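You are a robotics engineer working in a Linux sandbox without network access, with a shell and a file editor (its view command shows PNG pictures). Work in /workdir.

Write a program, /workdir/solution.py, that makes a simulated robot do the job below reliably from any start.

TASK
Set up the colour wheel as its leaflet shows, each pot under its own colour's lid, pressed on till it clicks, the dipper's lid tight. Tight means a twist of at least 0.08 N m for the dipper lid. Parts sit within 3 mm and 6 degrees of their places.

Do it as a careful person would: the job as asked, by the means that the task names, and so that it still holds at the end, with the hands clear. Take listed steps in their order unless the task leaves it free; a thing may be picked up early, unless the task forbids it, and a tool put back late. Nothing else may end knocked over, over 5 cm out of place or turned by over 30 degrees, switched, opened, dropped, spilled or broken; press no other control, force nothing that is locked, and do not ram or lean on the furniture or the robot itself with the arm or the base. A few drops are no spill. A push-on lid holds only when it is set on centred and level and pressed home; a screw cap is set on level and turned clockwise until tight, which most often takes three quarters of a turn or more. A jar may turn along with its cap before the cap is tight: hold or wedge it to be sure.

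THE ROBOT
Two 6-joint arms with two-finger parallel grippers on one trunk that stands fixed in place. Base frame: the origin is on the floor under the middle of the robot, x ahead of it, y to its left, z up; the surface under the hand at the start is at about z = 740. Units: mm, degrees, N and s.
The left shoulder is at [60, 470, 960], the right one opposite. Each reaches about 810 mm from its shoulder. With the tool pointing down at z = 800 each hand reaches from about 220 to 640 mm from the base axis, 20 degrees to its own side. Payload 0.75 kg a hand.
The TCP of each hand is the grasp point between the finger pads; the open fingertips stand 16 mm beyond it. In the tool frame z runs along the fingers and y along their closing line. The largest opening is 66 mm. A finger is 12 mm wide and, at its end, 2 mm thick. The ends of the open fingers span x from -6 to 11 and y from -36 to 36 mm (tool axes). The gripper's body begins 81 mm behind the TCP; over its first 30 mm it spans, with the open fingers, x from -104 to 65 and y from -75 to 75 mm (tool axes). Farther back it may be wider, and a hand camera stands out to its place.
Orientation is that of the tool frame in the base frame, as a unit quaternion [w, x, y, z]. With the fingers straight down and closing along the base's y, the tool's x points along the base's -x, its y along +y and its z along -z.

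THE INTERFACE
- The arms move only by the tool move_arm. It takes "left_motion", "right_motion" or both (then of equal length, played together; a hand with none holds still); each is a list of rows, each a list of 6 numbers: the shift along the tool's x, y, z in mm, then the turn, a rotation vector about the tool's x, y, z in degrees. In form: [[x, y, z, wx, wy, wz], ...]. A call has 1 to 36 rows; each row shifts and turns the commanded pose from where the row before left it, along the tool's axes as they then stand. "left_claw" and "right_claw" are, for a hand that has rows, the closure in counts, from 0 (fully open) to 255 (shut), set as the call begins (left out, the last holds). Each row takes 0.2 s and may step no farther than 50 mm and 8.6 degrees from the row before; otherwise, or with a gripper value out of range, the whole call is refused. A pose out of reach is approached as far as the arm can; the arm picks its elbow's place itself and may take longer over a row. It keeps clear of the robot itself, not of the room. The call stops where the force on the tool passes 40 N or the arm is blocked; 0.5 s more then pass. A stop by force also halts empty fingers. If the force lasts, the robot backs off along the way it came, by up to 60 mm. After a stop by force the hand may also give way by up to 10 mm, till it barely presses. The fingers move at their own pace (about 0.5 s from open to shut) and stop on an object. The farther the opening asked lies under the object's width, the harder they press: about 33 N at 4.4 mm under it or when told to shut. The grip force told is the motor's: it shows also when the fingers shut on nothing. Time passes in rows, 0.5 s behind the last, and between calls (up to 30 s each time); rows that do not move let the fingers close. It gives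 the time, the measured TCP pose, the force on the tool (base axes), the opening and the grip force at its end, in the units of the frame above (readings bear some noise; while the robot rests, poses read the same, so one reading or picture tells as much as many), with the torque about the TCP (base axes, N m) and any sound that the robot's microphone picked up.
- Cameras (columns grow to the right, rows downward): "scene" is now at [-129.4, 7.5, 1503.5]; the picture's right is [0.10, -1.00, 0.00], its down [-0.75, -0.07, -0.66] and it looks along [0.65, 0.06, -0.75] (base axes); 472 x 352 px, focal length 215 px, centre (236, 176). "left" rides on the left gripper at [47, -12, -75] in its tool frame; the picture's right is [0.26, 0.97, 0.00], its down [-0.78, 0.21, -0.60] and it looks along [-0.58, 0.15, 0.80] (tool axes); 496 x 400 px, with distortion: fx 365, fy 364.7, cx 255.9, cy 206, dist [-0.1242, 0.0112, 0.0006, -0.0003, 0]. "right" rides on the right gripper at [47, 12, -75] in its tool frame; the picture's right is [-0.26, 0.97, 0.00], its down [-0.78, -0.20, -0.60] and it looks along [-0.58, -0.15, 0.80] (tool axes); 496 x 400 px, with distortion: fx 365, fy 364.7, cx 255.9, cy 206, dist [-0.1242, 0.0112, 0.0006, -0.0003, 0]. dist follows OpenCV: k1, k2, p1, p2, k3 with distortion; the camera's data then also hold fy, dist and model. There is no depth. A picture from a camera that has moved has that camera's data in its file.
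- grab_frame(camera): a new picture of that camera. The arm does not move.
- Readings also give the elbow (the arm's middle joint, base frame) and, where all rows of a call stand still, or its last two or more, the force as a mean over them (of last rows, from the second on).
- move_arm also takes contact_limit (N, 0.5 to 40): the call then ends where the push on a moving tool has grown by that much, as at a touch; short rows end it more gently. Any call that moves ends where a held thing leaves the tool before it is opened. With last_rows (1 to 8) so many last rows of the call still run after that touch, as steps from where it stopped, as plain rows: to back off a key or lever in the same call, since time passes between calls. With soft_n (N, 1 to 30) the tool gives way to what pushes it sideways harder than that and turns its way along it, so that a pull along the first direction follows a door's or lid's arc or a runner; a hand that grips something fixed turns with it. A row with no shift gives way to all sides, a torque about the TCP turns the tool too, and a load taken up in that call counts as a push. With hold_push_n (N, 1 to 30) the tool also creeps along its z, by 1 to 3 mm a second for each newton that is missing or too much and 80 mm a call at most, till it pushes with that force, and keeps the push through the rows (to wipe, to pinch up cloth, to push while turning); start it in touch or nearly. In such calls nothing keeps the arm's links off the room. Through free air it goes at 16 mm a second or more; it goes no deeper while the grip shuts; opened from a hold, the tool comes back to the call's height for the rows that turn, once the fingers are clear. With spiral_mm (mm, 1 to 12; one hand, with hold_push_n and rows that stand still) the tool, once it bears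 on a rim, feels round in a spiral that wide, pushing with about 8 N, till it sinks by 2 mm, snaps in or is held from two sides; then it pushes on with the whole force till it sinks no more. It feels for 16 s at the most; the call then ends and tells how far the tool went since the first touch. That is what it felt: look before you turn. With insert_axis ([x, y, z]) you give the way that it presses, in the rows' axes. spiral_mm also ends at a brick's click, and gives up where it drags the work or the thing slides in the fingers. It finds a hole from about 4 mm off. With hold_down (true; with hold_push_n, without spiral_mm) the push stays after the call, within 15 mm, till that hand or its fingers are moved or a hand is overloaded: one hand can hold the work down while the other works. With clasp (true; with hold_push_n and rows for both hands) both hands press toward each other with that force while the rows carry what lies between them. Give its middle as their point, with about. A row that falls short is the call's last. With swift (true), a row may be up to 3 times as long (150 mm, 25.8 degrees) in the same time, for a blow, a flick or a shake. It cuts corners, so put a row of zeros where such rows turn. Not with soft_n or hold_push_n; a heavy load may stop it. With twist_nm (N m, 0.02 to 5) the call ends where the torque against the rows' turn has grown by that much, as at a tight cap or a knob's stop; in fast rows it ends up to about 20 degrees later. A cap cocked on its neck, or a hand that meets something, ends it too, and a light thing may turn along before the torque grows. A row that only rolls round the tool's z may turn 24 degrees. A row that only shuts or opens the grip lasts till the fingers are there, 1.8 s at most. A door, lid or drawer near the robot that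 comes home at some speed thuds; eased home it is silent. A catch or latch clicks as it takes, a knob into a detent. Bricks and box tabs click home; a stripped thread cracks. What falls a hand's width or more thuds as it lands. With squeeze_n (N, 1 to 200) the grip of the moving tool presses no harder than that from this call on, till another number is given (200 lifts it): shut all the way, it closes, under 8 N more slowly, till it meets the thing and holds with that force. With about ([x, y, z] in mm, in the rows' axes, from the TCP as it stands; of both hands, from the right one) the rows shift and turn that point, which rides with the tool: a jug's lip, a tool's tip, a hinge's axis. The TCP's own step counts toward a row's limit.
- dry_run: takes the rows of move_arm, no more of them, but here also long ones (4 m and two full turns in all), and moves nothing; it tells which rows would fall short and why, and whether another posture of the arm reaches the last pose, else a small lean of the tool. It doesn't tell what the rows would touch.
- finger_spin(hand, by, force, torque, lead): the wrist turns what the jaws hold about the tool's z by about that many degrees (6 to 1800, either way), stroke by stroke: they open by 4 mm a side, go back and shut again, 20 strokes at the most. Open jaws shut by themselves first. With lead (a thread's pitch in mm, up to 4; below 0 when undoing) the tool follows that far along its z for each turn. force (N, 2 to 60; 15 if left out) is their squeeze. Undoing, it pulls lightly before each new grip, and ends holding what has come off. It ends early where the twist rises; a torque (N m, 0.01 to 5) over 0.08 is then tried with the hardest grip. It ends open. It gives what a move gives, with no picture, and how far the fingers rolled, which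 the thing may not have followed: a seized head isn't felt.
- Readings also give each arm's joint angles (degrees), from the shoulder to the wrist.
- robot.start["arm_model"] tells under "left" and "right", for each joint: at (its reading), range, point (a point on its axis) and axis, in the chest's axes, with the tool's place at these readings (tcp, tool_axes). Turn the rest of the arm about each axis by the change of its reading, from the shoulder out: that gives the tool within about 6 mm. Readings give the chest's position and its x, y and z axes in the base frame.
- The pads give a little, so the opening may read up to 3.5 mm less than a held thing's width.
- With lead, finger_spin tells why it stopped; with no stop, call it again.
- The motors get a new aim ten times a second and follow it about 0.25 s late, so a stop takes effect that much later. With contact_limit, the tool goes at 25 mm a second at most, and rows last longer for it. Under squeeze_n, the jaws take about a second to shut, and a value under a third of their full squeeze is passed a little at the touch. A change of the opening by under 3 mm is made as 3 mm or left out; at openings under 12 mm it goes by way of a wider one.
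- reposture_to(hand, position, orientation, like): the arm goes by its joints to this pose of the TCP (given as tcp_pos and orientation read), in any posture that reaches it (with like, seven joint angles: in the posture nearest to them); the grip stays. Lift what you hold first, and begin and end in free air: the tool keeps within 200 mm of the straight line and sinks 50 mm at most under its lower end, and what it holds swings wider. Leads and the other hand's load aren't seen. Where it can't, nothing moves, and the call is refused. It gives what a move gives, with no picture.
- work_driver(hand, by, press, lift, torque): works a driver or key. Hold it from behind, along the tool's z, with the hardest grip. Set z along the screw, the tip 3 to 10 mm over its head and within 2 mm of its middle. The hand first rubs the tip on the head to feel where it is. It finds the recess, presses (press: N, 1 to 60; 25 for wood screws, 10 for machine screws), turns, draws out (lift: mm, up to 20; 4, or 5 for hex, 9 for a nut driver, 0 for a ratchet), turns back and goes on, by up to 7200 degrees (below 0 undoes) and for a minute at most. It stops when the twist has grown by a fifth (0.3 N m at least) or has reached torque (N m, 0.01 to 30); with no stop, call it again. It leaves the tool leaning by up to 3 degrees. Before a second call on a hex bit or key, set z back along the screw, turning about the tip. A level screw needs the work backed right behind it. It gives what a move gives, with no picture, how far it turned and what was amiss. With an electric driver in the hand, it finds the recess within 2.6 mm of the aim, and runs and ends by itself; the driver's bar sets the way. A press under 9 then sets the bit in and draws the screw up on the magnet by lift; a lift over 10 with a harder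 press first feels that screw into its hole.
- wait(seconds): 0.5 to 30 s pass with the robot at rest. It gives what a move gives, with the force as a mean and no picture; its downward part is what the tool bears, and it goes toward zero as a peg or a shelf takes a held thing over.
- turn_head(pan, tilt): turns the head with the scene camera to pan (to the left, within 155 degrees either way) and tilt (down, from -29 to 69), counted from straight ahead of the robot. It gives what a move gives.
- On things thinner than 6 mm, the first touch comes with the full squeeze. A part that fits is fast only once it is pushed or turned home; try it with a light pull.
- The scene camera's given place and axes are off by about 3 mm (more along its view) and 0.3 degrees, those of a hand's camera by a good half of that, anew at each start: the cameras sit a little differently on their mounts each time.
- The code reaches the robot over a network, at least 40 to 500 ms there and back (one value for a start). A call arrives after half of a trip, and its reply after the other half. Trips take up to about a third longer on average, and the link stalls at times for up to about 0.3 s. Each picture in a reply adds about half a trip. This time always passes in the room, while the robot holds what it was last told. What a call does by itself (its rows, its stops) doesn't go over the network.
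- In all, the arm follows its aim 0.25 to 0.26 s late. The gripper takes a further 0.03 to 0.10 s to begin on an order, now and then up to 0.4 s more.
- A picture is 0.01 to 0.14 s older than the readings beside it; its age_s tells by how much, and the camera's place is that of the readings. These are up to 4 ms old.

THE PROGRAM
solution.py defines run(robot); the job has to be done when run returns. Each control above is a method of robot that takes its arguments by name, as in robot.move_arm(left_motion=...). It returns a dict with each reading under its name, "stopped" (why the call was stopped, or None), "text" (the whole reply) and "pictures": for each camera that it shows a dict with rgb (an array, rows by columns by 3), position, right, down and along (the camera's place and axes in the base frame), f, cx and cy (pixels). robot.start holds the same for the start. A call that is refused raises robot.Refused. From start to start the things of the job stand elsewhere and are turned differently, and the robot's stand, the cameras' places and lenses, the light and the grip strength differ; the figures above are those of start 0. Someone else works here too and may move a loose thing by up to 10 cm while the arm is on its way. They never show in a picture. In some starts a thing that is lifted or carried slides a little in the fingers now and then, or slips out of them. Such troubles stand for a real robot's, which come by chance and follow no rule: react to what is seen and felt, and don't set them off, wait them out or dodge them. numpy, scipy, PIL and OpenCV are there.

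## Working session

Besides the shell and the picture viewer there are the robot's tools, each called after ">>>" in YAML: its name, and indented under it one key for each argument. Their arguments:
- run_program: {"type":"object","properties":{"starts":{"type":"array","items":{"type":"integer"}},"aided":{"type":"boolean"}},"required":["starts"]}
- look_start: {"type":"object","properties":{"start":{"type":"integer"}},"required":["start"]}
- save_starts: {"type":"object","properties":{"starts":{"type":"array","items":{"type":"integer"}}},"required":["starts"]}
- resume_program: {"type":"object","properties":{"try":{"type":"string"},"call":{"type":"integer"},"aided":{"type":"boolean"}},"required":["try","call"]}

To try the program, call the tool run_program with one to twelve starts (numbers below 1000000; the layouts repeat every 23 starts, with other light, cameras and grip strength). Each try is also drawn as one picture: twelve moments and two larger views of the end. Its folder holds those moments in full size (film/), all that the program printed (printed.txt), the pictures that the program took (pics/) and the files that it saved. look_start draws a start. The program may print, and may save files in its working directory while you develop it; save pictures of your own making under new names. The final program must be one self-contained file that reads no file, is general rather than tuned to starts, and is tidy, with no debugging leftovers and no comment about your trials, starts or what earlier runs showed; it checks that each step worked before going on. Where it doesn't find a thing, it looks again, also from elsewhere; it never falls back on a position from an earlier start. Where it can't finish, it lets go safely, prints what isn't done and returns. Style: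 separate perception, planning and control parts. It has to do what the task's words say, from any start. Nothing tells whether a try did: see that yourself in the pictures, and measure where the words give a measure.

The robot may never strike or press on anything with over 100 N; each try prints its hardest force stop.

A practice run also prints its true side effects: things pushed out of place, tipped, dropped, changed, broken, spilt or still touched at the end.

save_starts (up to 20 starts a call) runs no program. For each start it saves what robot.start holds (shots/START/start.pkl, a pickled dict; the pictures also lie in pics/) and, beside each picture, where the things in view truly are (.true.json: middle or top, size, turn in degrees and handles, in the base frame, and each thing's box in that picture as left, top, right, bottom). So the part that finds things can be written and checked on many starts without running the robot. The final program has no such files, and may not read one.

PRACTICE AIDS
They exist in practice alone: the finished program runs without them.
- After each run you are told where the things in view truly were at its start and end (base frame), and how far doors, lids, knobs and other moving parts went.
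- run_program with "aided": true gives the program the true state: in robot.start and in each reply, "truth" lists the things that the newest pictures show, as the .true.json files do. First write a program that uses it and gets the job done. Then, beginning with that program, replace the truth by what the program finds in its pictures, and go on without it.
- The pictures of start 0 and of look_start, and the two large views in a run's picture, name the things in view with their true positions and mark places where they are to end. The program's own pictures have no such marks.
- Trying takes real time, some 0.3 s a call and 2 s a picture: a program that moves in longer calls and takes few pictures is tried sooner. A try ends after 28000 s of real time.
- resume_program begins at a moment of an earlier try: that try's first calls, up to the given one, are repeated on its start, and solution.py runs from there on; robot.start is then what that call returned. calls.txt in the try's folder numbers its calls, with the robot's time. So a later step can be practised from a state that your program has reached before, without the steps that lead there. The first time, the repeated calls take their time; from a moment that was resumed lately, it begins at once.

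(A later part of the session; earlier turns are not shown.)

```bash
cd /workdir && wc -l src/*.py dev/*.py && cat src/a_head.py
```

```text
   242 src/a_head.py
   380 src/b_view.py
   322 src/c_parts.py
   336 src/d_plan.py
   190 src/e_arm.py
   196 src/f_job.py
   274 src/g_work.py
    26 dev/cam.py
   128 dev/common.py
    66 dev/fit0.py
   101 dev/hook.py
    53 dev/kin.py
  1940 dev/lib.py
    22 dev/rec.py
    27 dev/resume.py
    47 dev/x_c1.py
    47 dev/x_c2.py
    63 dev/x_c3.py
    38 dev/x_c4.py
    84 dev/x_cal.py
    22 dev/x_d1.py
    34 dev/x_data.py
    33 dev/x_dims.py
    31 dev/x_id.py
    15 dev/x_r1.py
    22 dev/x_r2.py
    37 dev/x_r3.py
  4776 total
"""Sets up the colour wheel: dipper, dipper lid, eight paint pots and their lids.

Perception finds the wheel and the parts with the cameras and calibrates both arms on the
wheel.  Planning chooses arms, grasps and resting places.  Control moves the soft arms by
their joints.  The job at the end strings these together and checks every step.

Lengths are in mm and angles in radians, unless a name or a comment says degrees.
Poses are 4x4 matrices in the base frame.
"""
import copy
from collections import namedtuple
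from functools import lru_cache

import cv2
import numpy as np
from scipy.ndimage import gaussian_filter1d
from scipy.optimize import least_squares, linear_sum_assignment
from scipy.spatial.transform import Rotation

# ======================================================================================
# The set, its leaflet and the robot's hand
# ======================================================================================

# The leaflet's view from above: colours clockwise from the well with the yellow dot.
COLOURS = ("yellow", "orange", "red", "pink", "purple", "blue", "teal", "green")
DOTTED = ("yellow", "red", "blue")
POT_ORDER = ("pink", "red", "orange", "yellow", "green", "teal", "blue", "purple")
LID_ORDER = ("green", "teal", "blue", "purple", "pink", "red", "orange", "yellow")

TABLE_Z = 740.0
MAT_Z = 752.0
MAT_HALF = np.array([160.0, 400.0])
WHEEL_Z = 769.0
WHEEL_RADIUS = 102.2
WELL_RING = 68.0
WELL_RADIUS = 16.5
WELL_DEPTH = 12.0
SOCKET_APOTHEM = 24.7
DOT_RING = 93.5
DOT_RADIUS = 6.0

# A kind of part: its greatest radius, its height, the radius of its top face, its width in the
# grip, the jaws' opening round it, and where it is pinched (below its top, behind the fingertips).
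Kind = namedtuple("Kind", "name radius height face width opening depth inset")
POT = Kind("pot", 15.0, 34.0, 11.7, 28.5, 40.0, 10.5, 4.0)
LID = Kind("lid", 16.5, 10.0, 12.6, 31.5, 43.0, 6.5, 0.0)
DIPPER = Kind("dipper", 26.5, 49.5, 19.8, 43.3, 57.0, 16.0, 4.0)
CAP = Kind("dipper lid", 24.0, 12.0, 24.0, 47.9, 61.0, 6.5, 0.0)
NECK_RADIUS, NECK_HEIGHT = 13.3, 5.6
PAINT_RADIUS, PAINT_DEPTH = 13.6, 32.0
RIM_RADII, SHOULDER_DEPTH = (19.1, 20.45), 7.6
HEX_APOTHEM, HEX_HEIGHTS = 23.0, (2.5, 14.5)


class Part(namedtuple("Part", "kind colour")):
    """A part of the set.  Its pose is that of the middle of its top, with z along its axis."""

    def __str__(self):
        return f"{self.colour} {self.kind.name}".strip()


THE_DIPPER, THE_CAP = Part(DIPPER, ""), Part(CAP, "")
STEPS = (THE_DIPPER, THE_CAP, *(Part(POT, c) for c in POT_ORDER), *(Part(LID, c) for c in LID_ORDER))

# How far a lid's top stands above what it closes: laid on, and home.
LID_LAID, LID_HOME = 5.4, 3.7
CAP_LAID, CAP_HOME = 8.7, 4.5

HANDS = ("left", "right")
STAND_FRONT, STAND_TOP = 182.0, 832.0
FULL_OPENING = 66.0
# Outline of a finger as (x, distance out from its pad, z) in the tool frame.
FINGER_TIP = np.array([[-1.7, 0.07, 16.55], [8.2, 0.07, 16.55]])
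FINGER_BACK = np.array([[-2.22, 0.07, 15.0], [-20.23, 5.1, -35.0]])
FINGER_FRONT = np.array([[8.22, 3.03, 15.0], [13.3, 13.72, -10.0]])
TIP = np.array([3.2, 0.0, 16.5])


# ======================================================================================
# Geometry
# ======================================================================================

UP = np.array([0.0, 0.0, 1.0])
rad = np.radians


def unit(v):
    return v / (np.linalg.norm(v, axis=-1, keepdims=True) + 1e-12)


def wrap(angle, period=2 * np.pi):
    return (angle + period / 2) % period - period / 2


def turn(vector):
    """Rotation matrix of a rotation vector."""
    return cv2.Rodrigues(np.asarray(vector, float).reshape(3))[0]


def turn_of(matrix):
    """Rotation vector of a rotation matrix."""
    return Rotation.from_matrix(matrix).as_rotvec()


def turn_y(angle):
    c, s = np.cos(angle), np.sin(angle)
    return np.array([[c, 0.0, s], [0.0, 1.0, 0.0], [-s, 0.0, c]])


def turn_z(angle):
    c, s = np.cos(angle), np.sin(angle)
    return np.array([[c, -s, 0.0], [s, c, 0.0], [0.0, 0.0, 1.0]])


def turn_onto(a, b):
    """The least rotation that takes direction a to direction b."""
    return turn(unit(np.cross(a, b)) * angle_between(a, b))


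def angle_between(a, b):
    return np.arctan2(np.linalg.norm(np.cross(a, b)), np.dot(a, b))


def nearest_rotation(matrix):
    u, _, vt = np.linalg.svd(matrix)
    return u @ vt


def heading(v):
    return np.arctan2(v[1], v[0])


def direction(angle):
    """Level unit vector(s) with that heading."""
    return np.stack([np.cos(angle), np.sin(angle), np.zeros_like(angle, float)], -1)


def frame(rotation, position):
    pose = np.eye(4)
    pose[:3, :3] = rotation
    pose[:3, 3] = position
    return pose


def inverse(pose):
    return frame(pose[:3, :3].T, -pose[:3, :3].T @ pose[:3, 3])


def apply(pose, points):
    return np.asarray(points, float) @ pose[:3, :3].T + pose[:3, 3]


def shifted(pose, shift):
    return frame(pose[:3, :3], pose[:3, 3] + shift)


def nudged(pose, step):
    """The pose shifted by step[:3] and turned about its origin by step[3:] (base axes)."""
    return frame(turn(step[3:]) @ pose[:3, :3], pose[:3, 3] + step[:3])


def step_between(a, b):
    """The step that nudges pose a to pose b."""
    return np.r_[b[:3, 3] - a[:3, 3], turn_of(b[:3, :3] @ a[:3, :3].T)]


def attitude(yaw, pitch):
    """Tool rotation with the fingers leaning from straight down towards the heading yaw."""
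    return turn_z(yaw) @ turn_y(np.pi - pitch)


def backed(tool, distance):
    """The tool's pose drawn back along its fingers and a little upwards."""
    return shifted(tool, distance * unit(0.4 * UP - tool[:3, 2]))


def tilt_of(pose):
    return angle_between(pose[:3, 2], UP)


def levelled(pose, z):
    """The pose set upright, at that height."""
    return frame(turn_onto(pose[:3, 2], UP) @ pose[:3, :3], np.r_[pose[:2, 3], z])


def stance(top, axis):
    """Pose of a round part with that axis, its x axis in the upright plane through the axis."""
    return frame(turn_z(heading(axis)) @ turn_y(angle_between(axis, UP)), top)


def ring(radius, count, z=0.0):
    """Points on a circle round the z axis, and their outward directions."""
    outward = direction((np.arange(count) + 0.5) * 2 * np.pi / count)
    return radius * outward + z * UP, outward


class Chain:
    """Kinematics of an arm.  Its angles are: heading, lean of the upper arm, bend of the
    elbow, roll of the forearm, bend of the wrist and roll of the tool."""

    def __init__(self, shoulder, lengths, zeros=np.zeros(6)):
        self.shoulder = np.asarray(shoulder, float)
        self.lengths = np.asarray(lengths, float)
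        self.zeros = zeros

    def links(self, angles):
        """The joints' axes, a point on each of them, and the tool's pose."""
        q = angles + self.zeros
        base = turn_z(q[0])
        forearm = base @ turn_y(q[1] + q[2])
        rolled = forearm @ turn_z(q[3])
        tool = rolled @ turn_y(q[4]) @ turn_z(q[5])
        elbow = self.shoulder + self.lengths[0] * (base @ turn_y(q[1]))[:, 2]
        wrist = elbow + self.lengths[1] * forearm[:, 2]
        axes = np.array([UP, base[:, 1], base[:, 1], forearm[:, 2], rolled[:, 1], tool[:, 2]])
        points = np.array([self.shoulder, self.shoulder, elbow, wrist, wrist, wrist])
        return axes, points, frame(tool, wrist + self.lengths[2] * tool[:, 2])

    def pose(self, angles):
        return self.links(angles)[2]

    def jacobian(self, angles):
        axes, points, tool = self.links(angles)
        return np.vstack([np.cross(axes, tool[:3, 3] - points).T, axes.T])

    def solve(self, pose):
        """Angles for a pose, elbow up; the elbow comes out straight where it is too far."""
        upper, fore, hand = self.lengths
        reach = pose[:3, 3] - hand * pose[:3, 2] - self.shoulder
        azimuth = heading(reach)
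        cosine = (reach @ reach - upper ** 2 - fore ** 2) / (2 * upper * fore)
        bend = np.arccos(min(1.0, max(-1.0, cosine)))
        lean = (np.arctan2(np.hypot(reach[0], reach[1]), reach[2])
                - np.arctan2(fore * np.sin(bend), upper + fore * np.cos(bend)))
        rest = (turn_z(azimuth) @ turn_y(lean + bend)).T @ pose[:3, :3]
        wrist = (np.arctan2(rest[1, 2], rest[0, 2]), np.arccos(min(1.0, rest[2, 2])),
                 np.arctan2(rest[2, 1], -rest[2, 0]))
        return np.array([azimuth, lean, bend, *wrist]) - self.zeros

    def corrected(self, errors):
        """This chain with errors in its zeros (6), its shoulder's place (3) and lengths (3)."""
        return Chain(self.shoulder + errors[6:9], self.lengths + errors[9:12], errors[:6])
```

```bash
cd /workdir && cat src/g_work.py
```

```text
# ======================================================================================
# The job: setting up the wheel
# ======================================================================================

ATTEMPTS = 8
LAID_DOUBT, SEATED_DOUBT = doubt_of(3, 3, 4, 0.01), doubt_of(3, 0.5, 1.5, 0.01)
RESTING_DROPS = (0.5, 3.0)
MOST_TURN = rad(36)
PRESS_FORCES = (10.0, 17.0, 24.0, 30.0)
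SCREW_PUSH, SCREW_SQUEEZE, SCREW_TWIST = 5.0, 22.0, 0.2


class Job(Scout):
    """Carries the parts to the wheel in the leaflet's order and fastens them."""

    def __init__(self, robot):
        super().__init__(robot)
        self.done = []

    def perform(self):
        self.find_table()
        self.calibrate_both()
        self.survey()
        for part in STEPS:
            if shut_in(self.arms, self.table, part):
                self.carry(part, direct=False)
        for part in STEPS:
            self.install(part)

    def install(self, part):
        for _ in range(ATTEMPTS):
            arm = self.carry(part)
            if arm and self.inspect(arm, part) and self.fasten(arm, part):
                self.done.append(part)
                return
        raise Stuck(f"the {part} would not go into its place")

    def carry(self, part, direct=True):
        """Makes one move with a loose part.  Gives the arm if that has left it in its seat."""
        table = self.table
        if not self.locate(part):
            return None
        move = plan_move(self.arms, table, part, direct)
        if move.arm is None:
            if direct:
                self.make_room(part)
            return None
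        try:
            if self.pick(move.arm, part, move.grasp):
                if move.goal is None and self.seat(move.arm):
                    return move.arm
                self.set_down(move.arm, move.goal)
        except Slipped:
            table.loose[part] = levelled(move.arm.pose @ move.arm.held, MAT_Z + part.kind.height)
            move.arm.load = None
        return None

    def make_room(self, part):
        other = blocker_of(self.arms, self.table, part)
        if other is None:
            raise Stuck(f"no hand can take the {part} to its place")
        self.carry(other, direct=False)

    def pick(self, arm, part, grasp):
        """Takes hold of a loose part.  False if it is not where it was, or not in the grip."""
        table, kind = self.table, part.kind
        if not self.travel(arm, backed(table.loose[part] @ grasp, STANDOFF), kind.opening):
            return False
        pose = recognise(arm.view(), part, table.loose[part])
        if pose is None:
            return False
        table.loose[part], tool = pose, pose @ grasp
        if not arm.move(backed(tool, 15), tool, speed=60.0):
            return False
        arm.settle(tool, TIP, level=1.2, tries=3)
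        arm.grip(0.0)
        if abs(arm.opening - kind.width) > 3:
            self.let_go(arm, kind)
            return False
        arm.heard = ""
        arm.load, arm.held = part, inverse(arm.pose) @ table.loose.pop(part)
        arm.held[1, 3] = 0.0
        return True

    def let_go(self, arm, kind):
        arm.load = None
        arm.relax()
        arm.grip(kind.opening)
        arm.move(backed(arm.pose, STANDOFF), speed=70.0)

    def hover(self, arm, tool):
        """Brings the load above its place of release and sees how it sits in the fingers.  Gives the view."""
        for _ in range(3):
            if self.travel(arm, hovering(tool)):
                break
        view = arm.view()
        if (seen := recognise_held(view, arm.load, arm.pose, arm.pose @ arm.held)) is not None:
            arm.held = inverse(arm.pose) @ seen
        return view

    def lower(self, arm, tool, entry=None):
        """Lowers the load straight down.  If it enters something `entry` mm above the end, the aim is
        set right just before and just after that.  Gives how far short of the end it stays."""
        foot = apply(arm.held, -arm.load.kind.height * UP)
        above = shifted(tool, ((entry or 4.0) + 2.5) * UP)
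        arm.move(shifted(tool, (HOVER - 5) * UP), above, speed=60.0)
        arm.settle(above, foot, level=0.9 if entry else 2.0)
        if entry:
            inside = shifted(tool, (entry - 1.5) * UP)
            arm.move(inside, speed=20.0, learn=False)
            arm.settle(inside, foot, level=0.6, height=2.5, tries=3, learn=False)
        arm.move(tool, speed=20.0, learn=False)
        return arm.pose[2, 3] - tool[2, 3]

    def set_down(self, arm, goal=None):
        """Stands the load on the given spot or, failing that, on another free one."""
        table, part = self.table, arm.load
        for spot in [goal] * (goal is not None) + table.free_spots(part):
            if (tool := plan_release(arm, table, spot, RESTING_DROPS)) is None:
                continue
            self.hover(arm, tool)
            if (tool := plan_release(arm, table, spot, RESTING_DROPS, MOST_TURN)) is not None:
                self.lower(arm, tool)
                table.loose[part] = frame(spot[:3, :3], np.r_[(arm.pose @ arm.held)[:2, 3], spot[2, 3]])
                self.let_go(arm, part.kind)
                return
        raise Stuck(f"there is no place to put the {part} down")

    def seat(self, arm):
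        """Lays the load into its seat and lets go of it.  False if it is still in the hand."""
        table, part, base = self.table, arm.load, base_of(arm.load)
        depth = part.kind.height - {LID: LID_LAID, CAP: CAP_LAID}[part.kind] if base else WELL_DEPTH
        drops = (-1.0,) if base else (1.0, 3.5, MOST_DROP)
        wheel_sure = False
        for _ in range(4):
            if (tool := plan_release(arm, table, table.seat(part), drops)) is None:
                break
            if not self.check_seat(arm, self.hover(arm, tool)) and not wheel_sure:
                self.find_wheel(arm)
                wheel_sure = True
                continue
            seat, wheel_sure = table.seat(part), False
            if (tool := plan_release(arm, table, seat, drops, MOST_TURN)) is None:
                continue
            if self.insert(arm, tool, depth - ((tool @ arm.held)[2, 3] - seat[2, 3])):
                table.seated[part] = inverse(table.wheel) @ seat
                self.let_go(arm, part.kind)
                return True
        return False

    def insert(self, arm, tool, way_in):
        """Lowers the load into its seat.  True if it is far enough in to slide home when let go."""
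        kind, short = arm.load.kind, self.lower(arm, tool, way_in)
        caught = 0.6 * way_in if kind in (LID, CAP) else way_in - 1.2
        if kind is CAP or short > (caught if kind is DIPPER else 0.6 * way_in):
            short = self.wiggle(arm, tool)
        return short < caught or kind is CAP

    def check_seat(self, arm, view):
        """Brings the wheel, and the part that a lid is to close, up to date from a close view."""
        table, base = self.table, base_of(arm.load)
        found = self.update_wheel(arm, view, table.wheel, (12, 6, 3, 2))
        view = view.without([apply(arm.pose, points) for points in arm.load_shape()])
        if base and (seen := recognise(view, base, table.wheel @ table.seated[base], SEATED_DOUBT)) is not None:
            table.seated[base] = inverse(table.wheel) @ seen
            return True
        return found

    def wiggle(self, arm, tool):
        """Feels for the way in with a load that has landed on an edge.  Gives how far short it stays."""
        start = arm.pose[2, 3]
        for offset in np.vstack([ring(2.0, 6)[0], ring(2.0, 6)[0][:1], np.zeros(3)]):
            arm.follow([arm.chain.solve(shifted(tool, offset))], learn=False)
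            if arm.pose[2, 3] < start - 3:
                break
        arm.follow([arm.chain.solve(tool)], learn=False)
        return arm.pose[2, 3] - tool[2, 3]

    def inspect(self, arm, part):
        """Whether a part that has just been let go sits well in its seat; if not, it counts as loose.
        Where the first look leaves a doubt, the wheel and the part are sought afresh."""
        table, view, post = self.table, arm.view(), arm.pose
        self.update_wheel(arm, view, table.wheel)
        seat = table.seat(part)
        pose = recognise(view, part, seat, LAID_DOUBT)
        if pose is not None and sits(pose, seat):
            pose = fit_part(view, part.kind, frame(seat[:3, :3], np.r_[pose[:2, 3], seat[2, 3]]), 2.0, SEATED_DOUBT).pose
        else:
            self.find_wheel(arm)
            self.unseat(part, table.seat(part) if pose is None else pose)
            if not (self.locate(part) and sits(table.loose[part], table.seat(part)) and self.travel(arm, post)):
                return False
            pose = levelled(table.loose.pop(part), seat[2, 3])
        table.seated[part] = inverse(table.wheel) @ pose
        return True

    def unseat(self, part, pose):
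        del self.table.seated[part]
        self.table.loose[part] = pose

    def fasten(self, arm, part):
        fast = self.press(arm, part) if part.kind is LID else self.screw() if part.kind is CAP else True
        if not fast:
            self.unseat(part, self.table.wheel @ self.table.seated[part])
        return fast

    def press(self, arm, part):
        """Presses on a lid's middle with the shut fingers' lower corner till it snaps."""
        top, rotation = (self.table.wheel @ self.table.seated[part])[:3, 3], arm.pose[:3, :3]
        corner = TIP + np.clip(-25 * rotation[2, 0], -5, 5) * np.array([1.0, 0.0, 0.0])
        tool = frame(rotation, top - rotation @ corner)
        if "snap" not in arm.heard:
            arm.grip(0.0)
            arm.move(shifted(tool, 12 * UP), shifted(tool, 3 * UP), speed=50.0)
            arm.settle(shifted(tool, 3 * UP), corner)
            arm.move(shifted(tool, -2 * UP), speed=15.0, learn=False)
            angles = arm.angles
            for force in PRESS_FORCES:
                if not arm.send([arm.pushing(angles, corner, force - less) for less in (4, 2, 0)]) or "snap" in arm.heard:
                    break
            arm.move(shifted(arm.pose, 12 * UP), backed(tool, STANDOFF - 8), speed=60.0, learn=False)
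        return "snap" in arm.heard

    def screw(self):
        """Turns the dipper's lid clockwise, stroke by stroke, till it resists and sits low and level."""
        table = self.table
        for _ in range(5):
            cap = table.wheel @ table.seated[THE_CAP]
            arm, tools = plan_strokes(self.arms, table, cap)
            if arm is None or not self.travel(arm, backed(tools[0], STANDOFF)):
                return False
            arm.move(backed(tools[0], 15), speed=60.0)
            tight = any(self.stroke(arm, [shifted(tool, -0.7 * count * UP) for tool in tools]) for count in range(3))
            arm.move(backed(arm.pose, STANDOFF), speed=70.0)
            view = arm.view()
            self.update_wheel(arm, view, table.wheel)
            cap = recognise(view, THE_CAP, cap, doubt_of(2, 3, 3, 0.01))
            if cap is None or tilt_of(cap) > rad(5):
                return False
            table.seated[THE_CAP] = inverse(table.wheel) @ cap
            if tight and table.seated[THE_CAP][2, 3] < DIPPER.height - WELL_DEPTH + CAP_HOME + 1.8:
                return True
        return False

    def stroke(self, arm, tools):
        """Goes back round the lid with open jaws, grips it and turns it.  True if it resists."""
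        nearest = int(np.argmin([np.linalg.norm(step_between(arm.pose, tool)[3:]) for tool in tools]))
        arm.move(*tools[nearest::-3], tools[0], speed=150.0)
        arm.settle(tools[0], TIP, level=1.2, height=1.0, tries=3)
        arm.grip(0.0, SCREW_SQUEEZE)
        path = [arm.chain.solve(tool) for tool in tools]
        commands = [arm.pushing(angles, TIP, SCREW_PUSH, np.sign(angles - before) * [1, 0, 0, 1, 0, 1])
                    for before, angles in zip(path, path[1:])]
        arm.send(commands, twist_nm=SCREW_TWIST)
        tight = "torque grew" in str(arm.reply["stopped"]) and abs(arm.opening - CAP.width) < 3
        arm.relax()
        arm.grip(FULL_OPENING)
        return tight

    def finish(self):
        for arm in self.arms:
            self.park(arm)


def run(robot):
    job = Job(robot)
    try:
        job.perform()
    except (Stuck, robot.Refused) as trouble:
        print(f"Stopped: {trouble}.")
        print("Not done:", ", ".join(str(part) for part in STEPS if part not in job.done))
    job.finish()
```

```bash
cd /workdir && cat src/d_plan.py
```

```text
# ======================================================================================
# Planning: what stands where, and where the hand fits
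# ======================================================================================

SAFE_Z = 824.0
STANDOFF = 50.0
HOVER = 43.0


@lru_cache(maxsize=None)
def hand_shape(opening):
    """Points over the hand in the tool frame, and the margin that each should keep."""
    z = np.array([16.5, 12, 6, 0, -8, -16, -26, -36, -48, -60, -70, -81.0])
    rear, front, thick = -1.7 + 0.36 * (z - 16.5), 8.2 - 0.2 * (z - 16.5), 2.4 - 0.43 * (z - 16.5)
    corners = [(rear, 0 * z), (front, 0 * z), (rear, thick), ((rear + front) / 2, thick), (front, thick)]
    fingers = [np.c_[x, side * (opening / 2 + out), z] for x, out in corners for side in (-1, 1)]
    x, y = (a.ravel() for a in np.meshgrid(np.linspace(-104, 65, 12), np.linspace(-75, 75, 11)))
    rim = (np.abs(y) == 75) | (x == -104) | (x == 65)
    body = [np.c_[x, y, np.full(len(x), -81.0)], np.c_[x, y, np.full(len(x), -111.0)][rim]]
    camera = [[x, y, -69.0] for x in (52.0, 66.0) for y in (-22.0, -8.0, 8.0, 22.0)]
    wrist = [ring(45.0, 8, z)[0] for z in (-160.0, -220.0)]
    points = np.vstack(fingers + body + [camera] + wrist)
    return points, 0.03 * (TIP[2] - points[:, 2])


def part_shape(kind):
    """Points on the edges of a part, in its own frame."""
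    return np.vstack([ring(kind.radius, 16, z)[0] for z in (0.0, -kind.height)])


def seat_of(part):
    """Pose of a part that sits in its place, in the wheel's frame; lids are just laid on."""
    if part.colour:
        height = POT.height + (LID_LAID if part.kind is LID else 0.0)
        return frame(np.eye(3), WELL_RING * well_direction(part.colour) + (height - WELL_DEPTH) * UP)
    height = DIPPER.height + (CAP_LAID if part.kind is CAP else 0.0)
    return frame(turn_z(np.pi / 6), (height - WELL_DEPTH) * UP)


def sits(pose, seat):
    """Whether a part in that pose sits well in a seat."""
    off = pose[:3, 3] - seat[:3, 3]
    return np.hypot(*off[:2]) < 2.8 and abs(off[2]) < 2.8 and tilt_of(pose) < rad(5)


def base_of(part):
    """The part that a lid closes; None for other parts."""
    return {LID: Part(POT, part.colour), CAP: THE_DIPPER}.get(part.kind)


class Table:
    """The mat, the wheel, the loose parts and the parts that sit in the wheel."""

    def __init__(self, mat, wheel):
        self.mat, self.wheel = mat, wheel
        self.loose = {}
        self.seated = {}

    def poses(self):
        return {**self.loose, **{part: self.wheel @ seat for part, seat in self.seated.items()}}

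    def seat(self, part):
        """Where a part is to be laid; a lid goes where the part that it closes really sits."""
        seat = seat_of(part)
        if base_of(part) in self.seated:
            seat[:2, 3] = self.seated[base_of(part)][:2, 3]
        return self.wheel @ seat

    def empty_wells(self):
        return [colour for colour in COLOURS if Part(POT, colour) not in self.seated]

    def on_mat(self, points):
        """Points in the mat's frame."""
        return apply(inverse(self.mat), points)

    def off_mat(self, points):
        """How far outside the mat's edge the points lie; negative over it."""
        return (np.abs(self.on_mat(points)[..., :2]) - MAT_HALF).max(-1)

    def off_wheel(self, points):
        return np.linalg.norm(points[..., :2] - self.wheel[:2, 3], axis=-1) - WHEEL_RADIUS

    def holds(self, points):
        """Whether the points lie over the part of the table that can be worked on."""
        local = self.on_mat(points)
        return (points[..., 0] > STAND_FRONT) & (local[..., 0] < MAT_HALF[0] + 10) & (np.abs(local[..., 1]) < 560)

    def floor(self, points, margin=0.0):
        """Height of what lies under the points, or within a margin of them."""
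        return np.where(self.off_wheel(points) < margin, WHEEL_Z,
                        np.where(self.off_mat(points) < margin, MAT_Z, TABLE_Z))

    def room(self, points, margins=0.0, without=()):
        """Least distance from the points to a part, the robot's stand or the leaflet, which leans
        back behind the mat; negative if they dig into what lies under them."""
        if (points[:, 2] + 2 - 2 * margins < self.floor(points)).any():
            return -1.0
        leaflet = MAT_HALF[0] + 15 + 0.3 * (points[:, 2] - TABLE_Z) - self.on_mat(points)[:, 0]
        stand = np.maximum(points[:, 0] - STAND_FRONT, points[:, 2] - STAND_TOP) - 2 * margins
        room = (np.minimum(leaflet, stand) - margins).min()
        middle = points.mean(0)
        for part, pose in self.poses().items():
            if part not in without and np.linalg.norm(pose[:2, 3] - middle[:2]) < 220:
                local = (points - pose[:3, 3]) @ pose[:3, :3]
                aside = np.hypot(local[:, 0], local[:, 1]) - part.kind.radius
                beyond = np.maximum(local[:, 2], -part.kind.height - local[:, 2])
                room = min(room, (np.hypot(np.maximum(aside, 0), np.maximum(beyond, 0)) - margins).min())
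        return room

    def free_spots(self, part):
        """Poses in which a part could stand with room round it, those between the arms first."""
        others = np.array([pose[:2, 3] for other, pose in self.poses().items() if other != part] or [[0, 0]])
        spots = []
        for x in -MAT_HALF[0] + np.array([-100.0, -50.0, 45.0, 100.0, 160.0]):
            for y in np.arange(-360.0, 361.0, 40.0):
                spot = apply(self.mat, [x, y, 0.0])
                spot[2] = self.floor(spot) + part.kind.height
                room = min(np.linalg.norm(others - spot[:2], axis=1).min() - 20, self.off_wheel(spot))
                if room > part.kind.radius + 20:
                    spots.append(frame(np.eye(3), spot))
        return sorted(spots, key=lambda spot: abs(spot[1, 3]) + 2 * abs(spot[0, 3] - 330))


def lift_needed(arm, tool):
    """How far the tool has to rise till the hand and its load clear every part."""
    points = np.vstack([hand_shape(FULL_OPENING)[0], *arm.load_shape()])
    return max(0.0, SAFE_Z - apply(tool, points)[:, 2].min())


def crossing(arm, goal):
    """Poses that lead from above the tool to above the goal, clear of all parts.  The tool goes
    straight; its attitude follows the joints, which keeps the wrist from stretching out."""
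    def raised(tool):
        return shifted(tool, lift_needed(arm, tool) * UP)

    start, goal = raised(arm.pose), raised(goal)
    first, last = arm.chain.solve(start), arm.chain.solve(goal)
    way = goal[:3, 3] - start[:3, 3]
    count = int(max(np.linalg.norm(way) / 150, np.abs(last - first)[3:].max() / 0.5)) + 1
    return [raised(frame(arm.chain.pose(first + share * (last - first))[:3, :3], start[:3, 3] + share * way))
            for share in np.linspace(0, 1, count + 1)]


def parking(arm):
    return frame(attitude(0.0, 0.0), arm.chain.shoulder + [230.0, 0.0, -10.0])


def survey_spots(table, sweep):
    """Points to look at, row by row; each of three sweeps covers the gaps of those before it."""
    xs, ys = (((-225, -75, 75), range(340, -341, -170)), ((-225, -75, 75), range(-425, 426, 170)),
              ((-290, -150, 0), range(480, -481, -120)))[sweep]
    return [apply(table.mat, [x, y, 8.0]) for row, y in enumerate(ys) for x in xs[::-1 if row % 2 else 1]]


def viewpoint(arm, table, target, distance, yaw=0.0, pitch=0.0, roll=0.0, high=0.15):
    """A tool pose, clear of everything, from which the hand's camera sees the target `high` of
    its focal length above the picture's middle.  None if the arm has no such pose."""
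    spot = apply(arm.mount, distance * unit(np.array([0.0, -high, 1.0])))
    points, margins = hand_shape(FULL_OPENING)
    for extra in rad(np.arange(0, 75, 3)):
        rotation = attitude(heading(target - arm.chain.shoulder) + yaw, pitch + extra) @ turn_z(roll)
        tool = frame(rotation, target - rotation @ spot)
        tool = shifted(tool, lift_needed(arm, tool) * UP)
        if arm.reaches(tool, rad(22)) and table.room(apply(tool, points), margins) > 10:
            return tool
    return None


# ======================================================================================
# Planning: grasps and ways to the wheel
# ======================================================================================

SPINS = rad(np.arange(0, 360, 10))
LEANS = rad([-46, -38, -25, -12, 0, 8, 16, 22, 27, 31, 35, 40, 45, 50, 55])
SEATING_LEANS = np.flatnonzero((LEANS > rad(-15)) & (LEANS < rad(42)))
SEATING_COSTS = (np.maximum(0.0, LEANS[:, None] - rad(22)) / rad(6)) ** 2
RESTING_COST = 4.0
MOST_DROP = 6.0
STROKE = rad(90)

Move = namedtuple("Move", "cost arm grasp goal")
NO_MOVE = Move(np.inf, None, None, None)


def grasp_on(kind, spin, lean):
    """Pose of the tool in a part's frame."""
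    rotation = attitude(spin, lean)
    return frame(rotation, -kind.depth * UP - rotation @ (TIP + [4 * np.sin(lean), 0.0, -kind.inset]))


def strain(arm, tool):
    """How awkward a pose is for the arm's joints; inf if it is out of reach."""
    if not arm.reaches(tool):
        return np.inf
    _, lean, bend, twist, wrist, roll = np.degrees(arm.chain.solve(tool))
    pitch = np.degrees(np.arccos(min(1.0, -tool[2, 2])))
    return ((max(0.0, lean - 76) / 2) ** 2 + (max(0.0, 45 - bend) / 16) ** 2 + (max(0.0, 30 - wrist) / 10) ** 2
            + (max(0.0, pitch - 15) / 18) ** 2 + (twist / 60) ** 2 + (roll / 120) ** 2)


def room_round(table, part, tool):
    """The room that the open hand has round a part, in this pose and on its way in."""
    points, margins = hand_shape(part.kind.opening)
    points = np.vstack([apply(backed(tool, distance), points) for distance in (0.0, 15.0)])
    return table.room(points, np.r_[margins, margins], (part, base_of(part)))


def effort(arm, table, part, tool):
    """How awkward it is to have the open hand round a part in this pose; inf if it can't be."""
    cost = strain(arm, tool)
    if not np.isfinite(cost) or not arm.reaches(backed(tool, STANDOFF)):
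        return np.inf
    room = room_round(table, part, tool)
    return cost + (max(0.0, 8 - room) / 2.5) ** 2 if room > 1.0 else np.inf


def efforts(arm, table, part, pose, leans):
    """The effort of the better grasps on a part that stands so, by lean and spin.  The jaws
    close level, so a tilted part leaves only two spins."""
    costs = np.full((len(LEANS), len(SPINS)), np.inf)
    spins = range(0, len(SPINS), len(SPINS) // 2 if tilt_of(pose) > rad(15) else 1)
    for i in leans:
        tools = {j: pose @ grasp_on(part.kind, SPINS[j], LEANS[i]) for j in spins}
        for least, j in sorted((strain(arm, tool), j) for j, tool in tools.items()):
            if least < costs[i].min() + (3.0 if part.kind is DIPPER else 0.0):
                costs[i, j] = effort(arm, table, part, tools[j])
    return costs


def best_move(arm, part, taking, giving, goal):
    """Pairs the efforts of taking a part and of giving it up.  A round part may be given up at
    any spin; the dipper's foot fits only every sixth of a turn."""
    period = len(SPINS) // 6 if part.kind is DIPPER else 1
    giving = giving.reshape(len(LEANS), -1, period).min(1)
    costs = taking + np.tile(giving, len(SPINS) // period) + (np.minimum(LEANS, 0)[:, None] / 0.6) ** 2
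    i, j = np.unravel_index(costs.argmin(), costs.shape)
    return Move(costs[i, j], arm, grasp_on(part.kind, SPINS[j], LEANS[i]), goal)


def usable(costs):
    return np.flatnonzero(np.isfinite(costs).any(1))


def cheapest(moves):
    return min([NO_MOVE, *moves], key=lambda move: move.cost)


def plan_move(arms, table, part, direct=True):
    """The next move of a loose part: to its seat (goal None) or, where no hand can well take it
    there, to a spot from which one can.  Its cost is that of the whole way; inf if there is none."""
    seat = shifted(table.seat(part), (0.0 if base_of(part) else MOST_DROP) * UP)
    taking = {arm: efforts(arm, table, part, table.loose[part], range(len(LEANS))) for arm in arms}
    seating = {arm: efforts(arm, table, part, seat, SEATING_LEANS) + SEATING_COSTS for arm in arms}
    best = cheapest(best_move(arm, part, taking[arm], seating[arm], None) for arm in arms if direct)
    least = RESTING_COST + min(c.min() for c in taking.values()) + min(c.min() for c in seating.values())
    for count, spot in enumerate(table.free_spots(part) if np.isfinite(least) else ()):
        if best.cost < least + 1.0 + count / 4:
            break
        resting = {arm: efforts(arm, table, part, spot, np.union1d(usable(taking[arm]), usable(seating[arm])))
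                   for arm in arms}
        first = cheapest(best_move(arm, part, taking[arm], resting[arm], spot) for arm in arms)
        second = cheapest(best_move(arm, part, resting[arm], seating[arm], None) for arm in arms)
        best = cheapest([best, first._replace(cost=first.cost + second.cost + RESTING_COST)])
    if tilt_of(table.loose[part]) > rad(60) and min(c.min() for c in taking.values()) > 8.0:
        shift = plan_lying_move(arms, table, part)
        return shift if np.isfinite(shift.cost) else best
    return best


def plan_lying_move(arms, table, part):
    """A move that lays a lying part down again where a hand can slant onto its top to stand it up."""
    def slanting(pose):
        return min(efforts(arm, table, part, pose, [1]).min() for arm in arms)

    goals = [stance(spot[:3, 3] + (part.kind.radius - part.kind.height) * UP, -direction(yaw))
             for spot in table.free_spots(part) for yaw in rad([-60, -30, 0, 30, 60])]
    goals = sorted(((slanting(goal), k, goal) for k, goal in enumerate(goals)))[:12]
    grasps = [grasp_on(part.kind, spin, rad(lean)) for spin in (0.0, np.pi) for lean in (-90, -75, -60, 75, 90, 105)]
    return cheapest(Move(later + effort(arm, table, part, table.loose[part] @ grasp)
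                         + effort(arm, table, part, goal @ grasp), arm, grasp, goal)
                    for later, _, goal in goals for arm in arms for grasp in grasps)


def shut_in(arms, table, part):
    """Whether a part that can be taken now will be hard to take once those before it are seated."""
    def ease(state):
        return min(efforts(arm, state, part, table.loose[part], range(len(LEANS))).min() for arm in arms)

    later = Table(table.mat, table.wheel)
    later.seated = {other: seat_of(other) for other in STEPS[:STEPS.index(part)]}
    later.loose = {other: pose for other, pose in table.loose.items() if other not in later.seated}
    return table.off_wheel(table.loose[part][:3, 3]) < 150 and ease(later) > ease(table) + 3.0


def blocker_of(arms, table, part):
    """A loose neighbour that keeps the hands from a part and can itself be moved; None if none."""
    def distance(other):
        return np.linalg.norm(table.loose[other][:3, 3] - table.loose[part][:3, 3])

    for other in sorted(table.loose, key=distance)[1:4]:
        cleared = copy.copy(table)
        cleared.loose = {key: pose for key, pose in table.loose.items() if key != other}
        if plan_move(arms, cleared, part).arm and plan_move(arms, table, other, direct=False).arm:
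            return other
    return None


def plan_release(arm, table, goal, drops, most_turn=np.pi):
    """The tool's pose for letting go of the arm's load at one of `drops` above a goal, turned no
    farther than `most_turn` from how it is now; None if there is none."""
    part = arm.load
    spins = SPINS[::len(SPINS) // (2 if tilt_of(goal) > rad(60) else 6 if part.kind is DIPPER else len(SPINS))]
    options = [(drop / 3, shifted(goal, drop * UP) @ frame(turn_z(spin), 0.0) @ inverse(arm.held))
               for drop in drops for spin in spins]
    costs = [extra + effort(arm, table, part, tool) if np.linalg.norm(step_between(arm.pose, tool)[3:]) <= most_turn
             else np.inf for extra, tool in options]
    return options[int(np.argmin(costs))][1] if np.isfinite(min(costs)) else None


def hovering(tool):
    """A pose above a place of release, from which the camera sees past the load onto its seat."""
    return shifted(tool, HOVER * UP - tool[:3, :3] @ [17.0, 0.0, 40.0] * [1, 1, 0])


def plan_strokes(arms, table, cap):
    """The arm, and the tool's poses along a clockwise stroke, for screwing a cap that stands so."""
    strokes = []
    for arm in arms:
        spins = heading(cap[:3, 3] - arm.chain.shoulder) + np.linspace(STROKE / 2, -STROKE / 2, 19)
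        for lean in LEANS[LEANS > 0]:
            tools = [frame(np.eye(3), cap[:3, 3]) @ grasp_on(CAP, spin, lean) for spin in spins]
            strokes.append((max(effort(arm, table, THE_CAP, tool) for tool in tools[::6]), arm, tools))
    cost, arm, tools = min(strokes, key=lambda stroke: stroke[0])
    return (arm, tools) if np.isfinite(cost) else (None, None)
```

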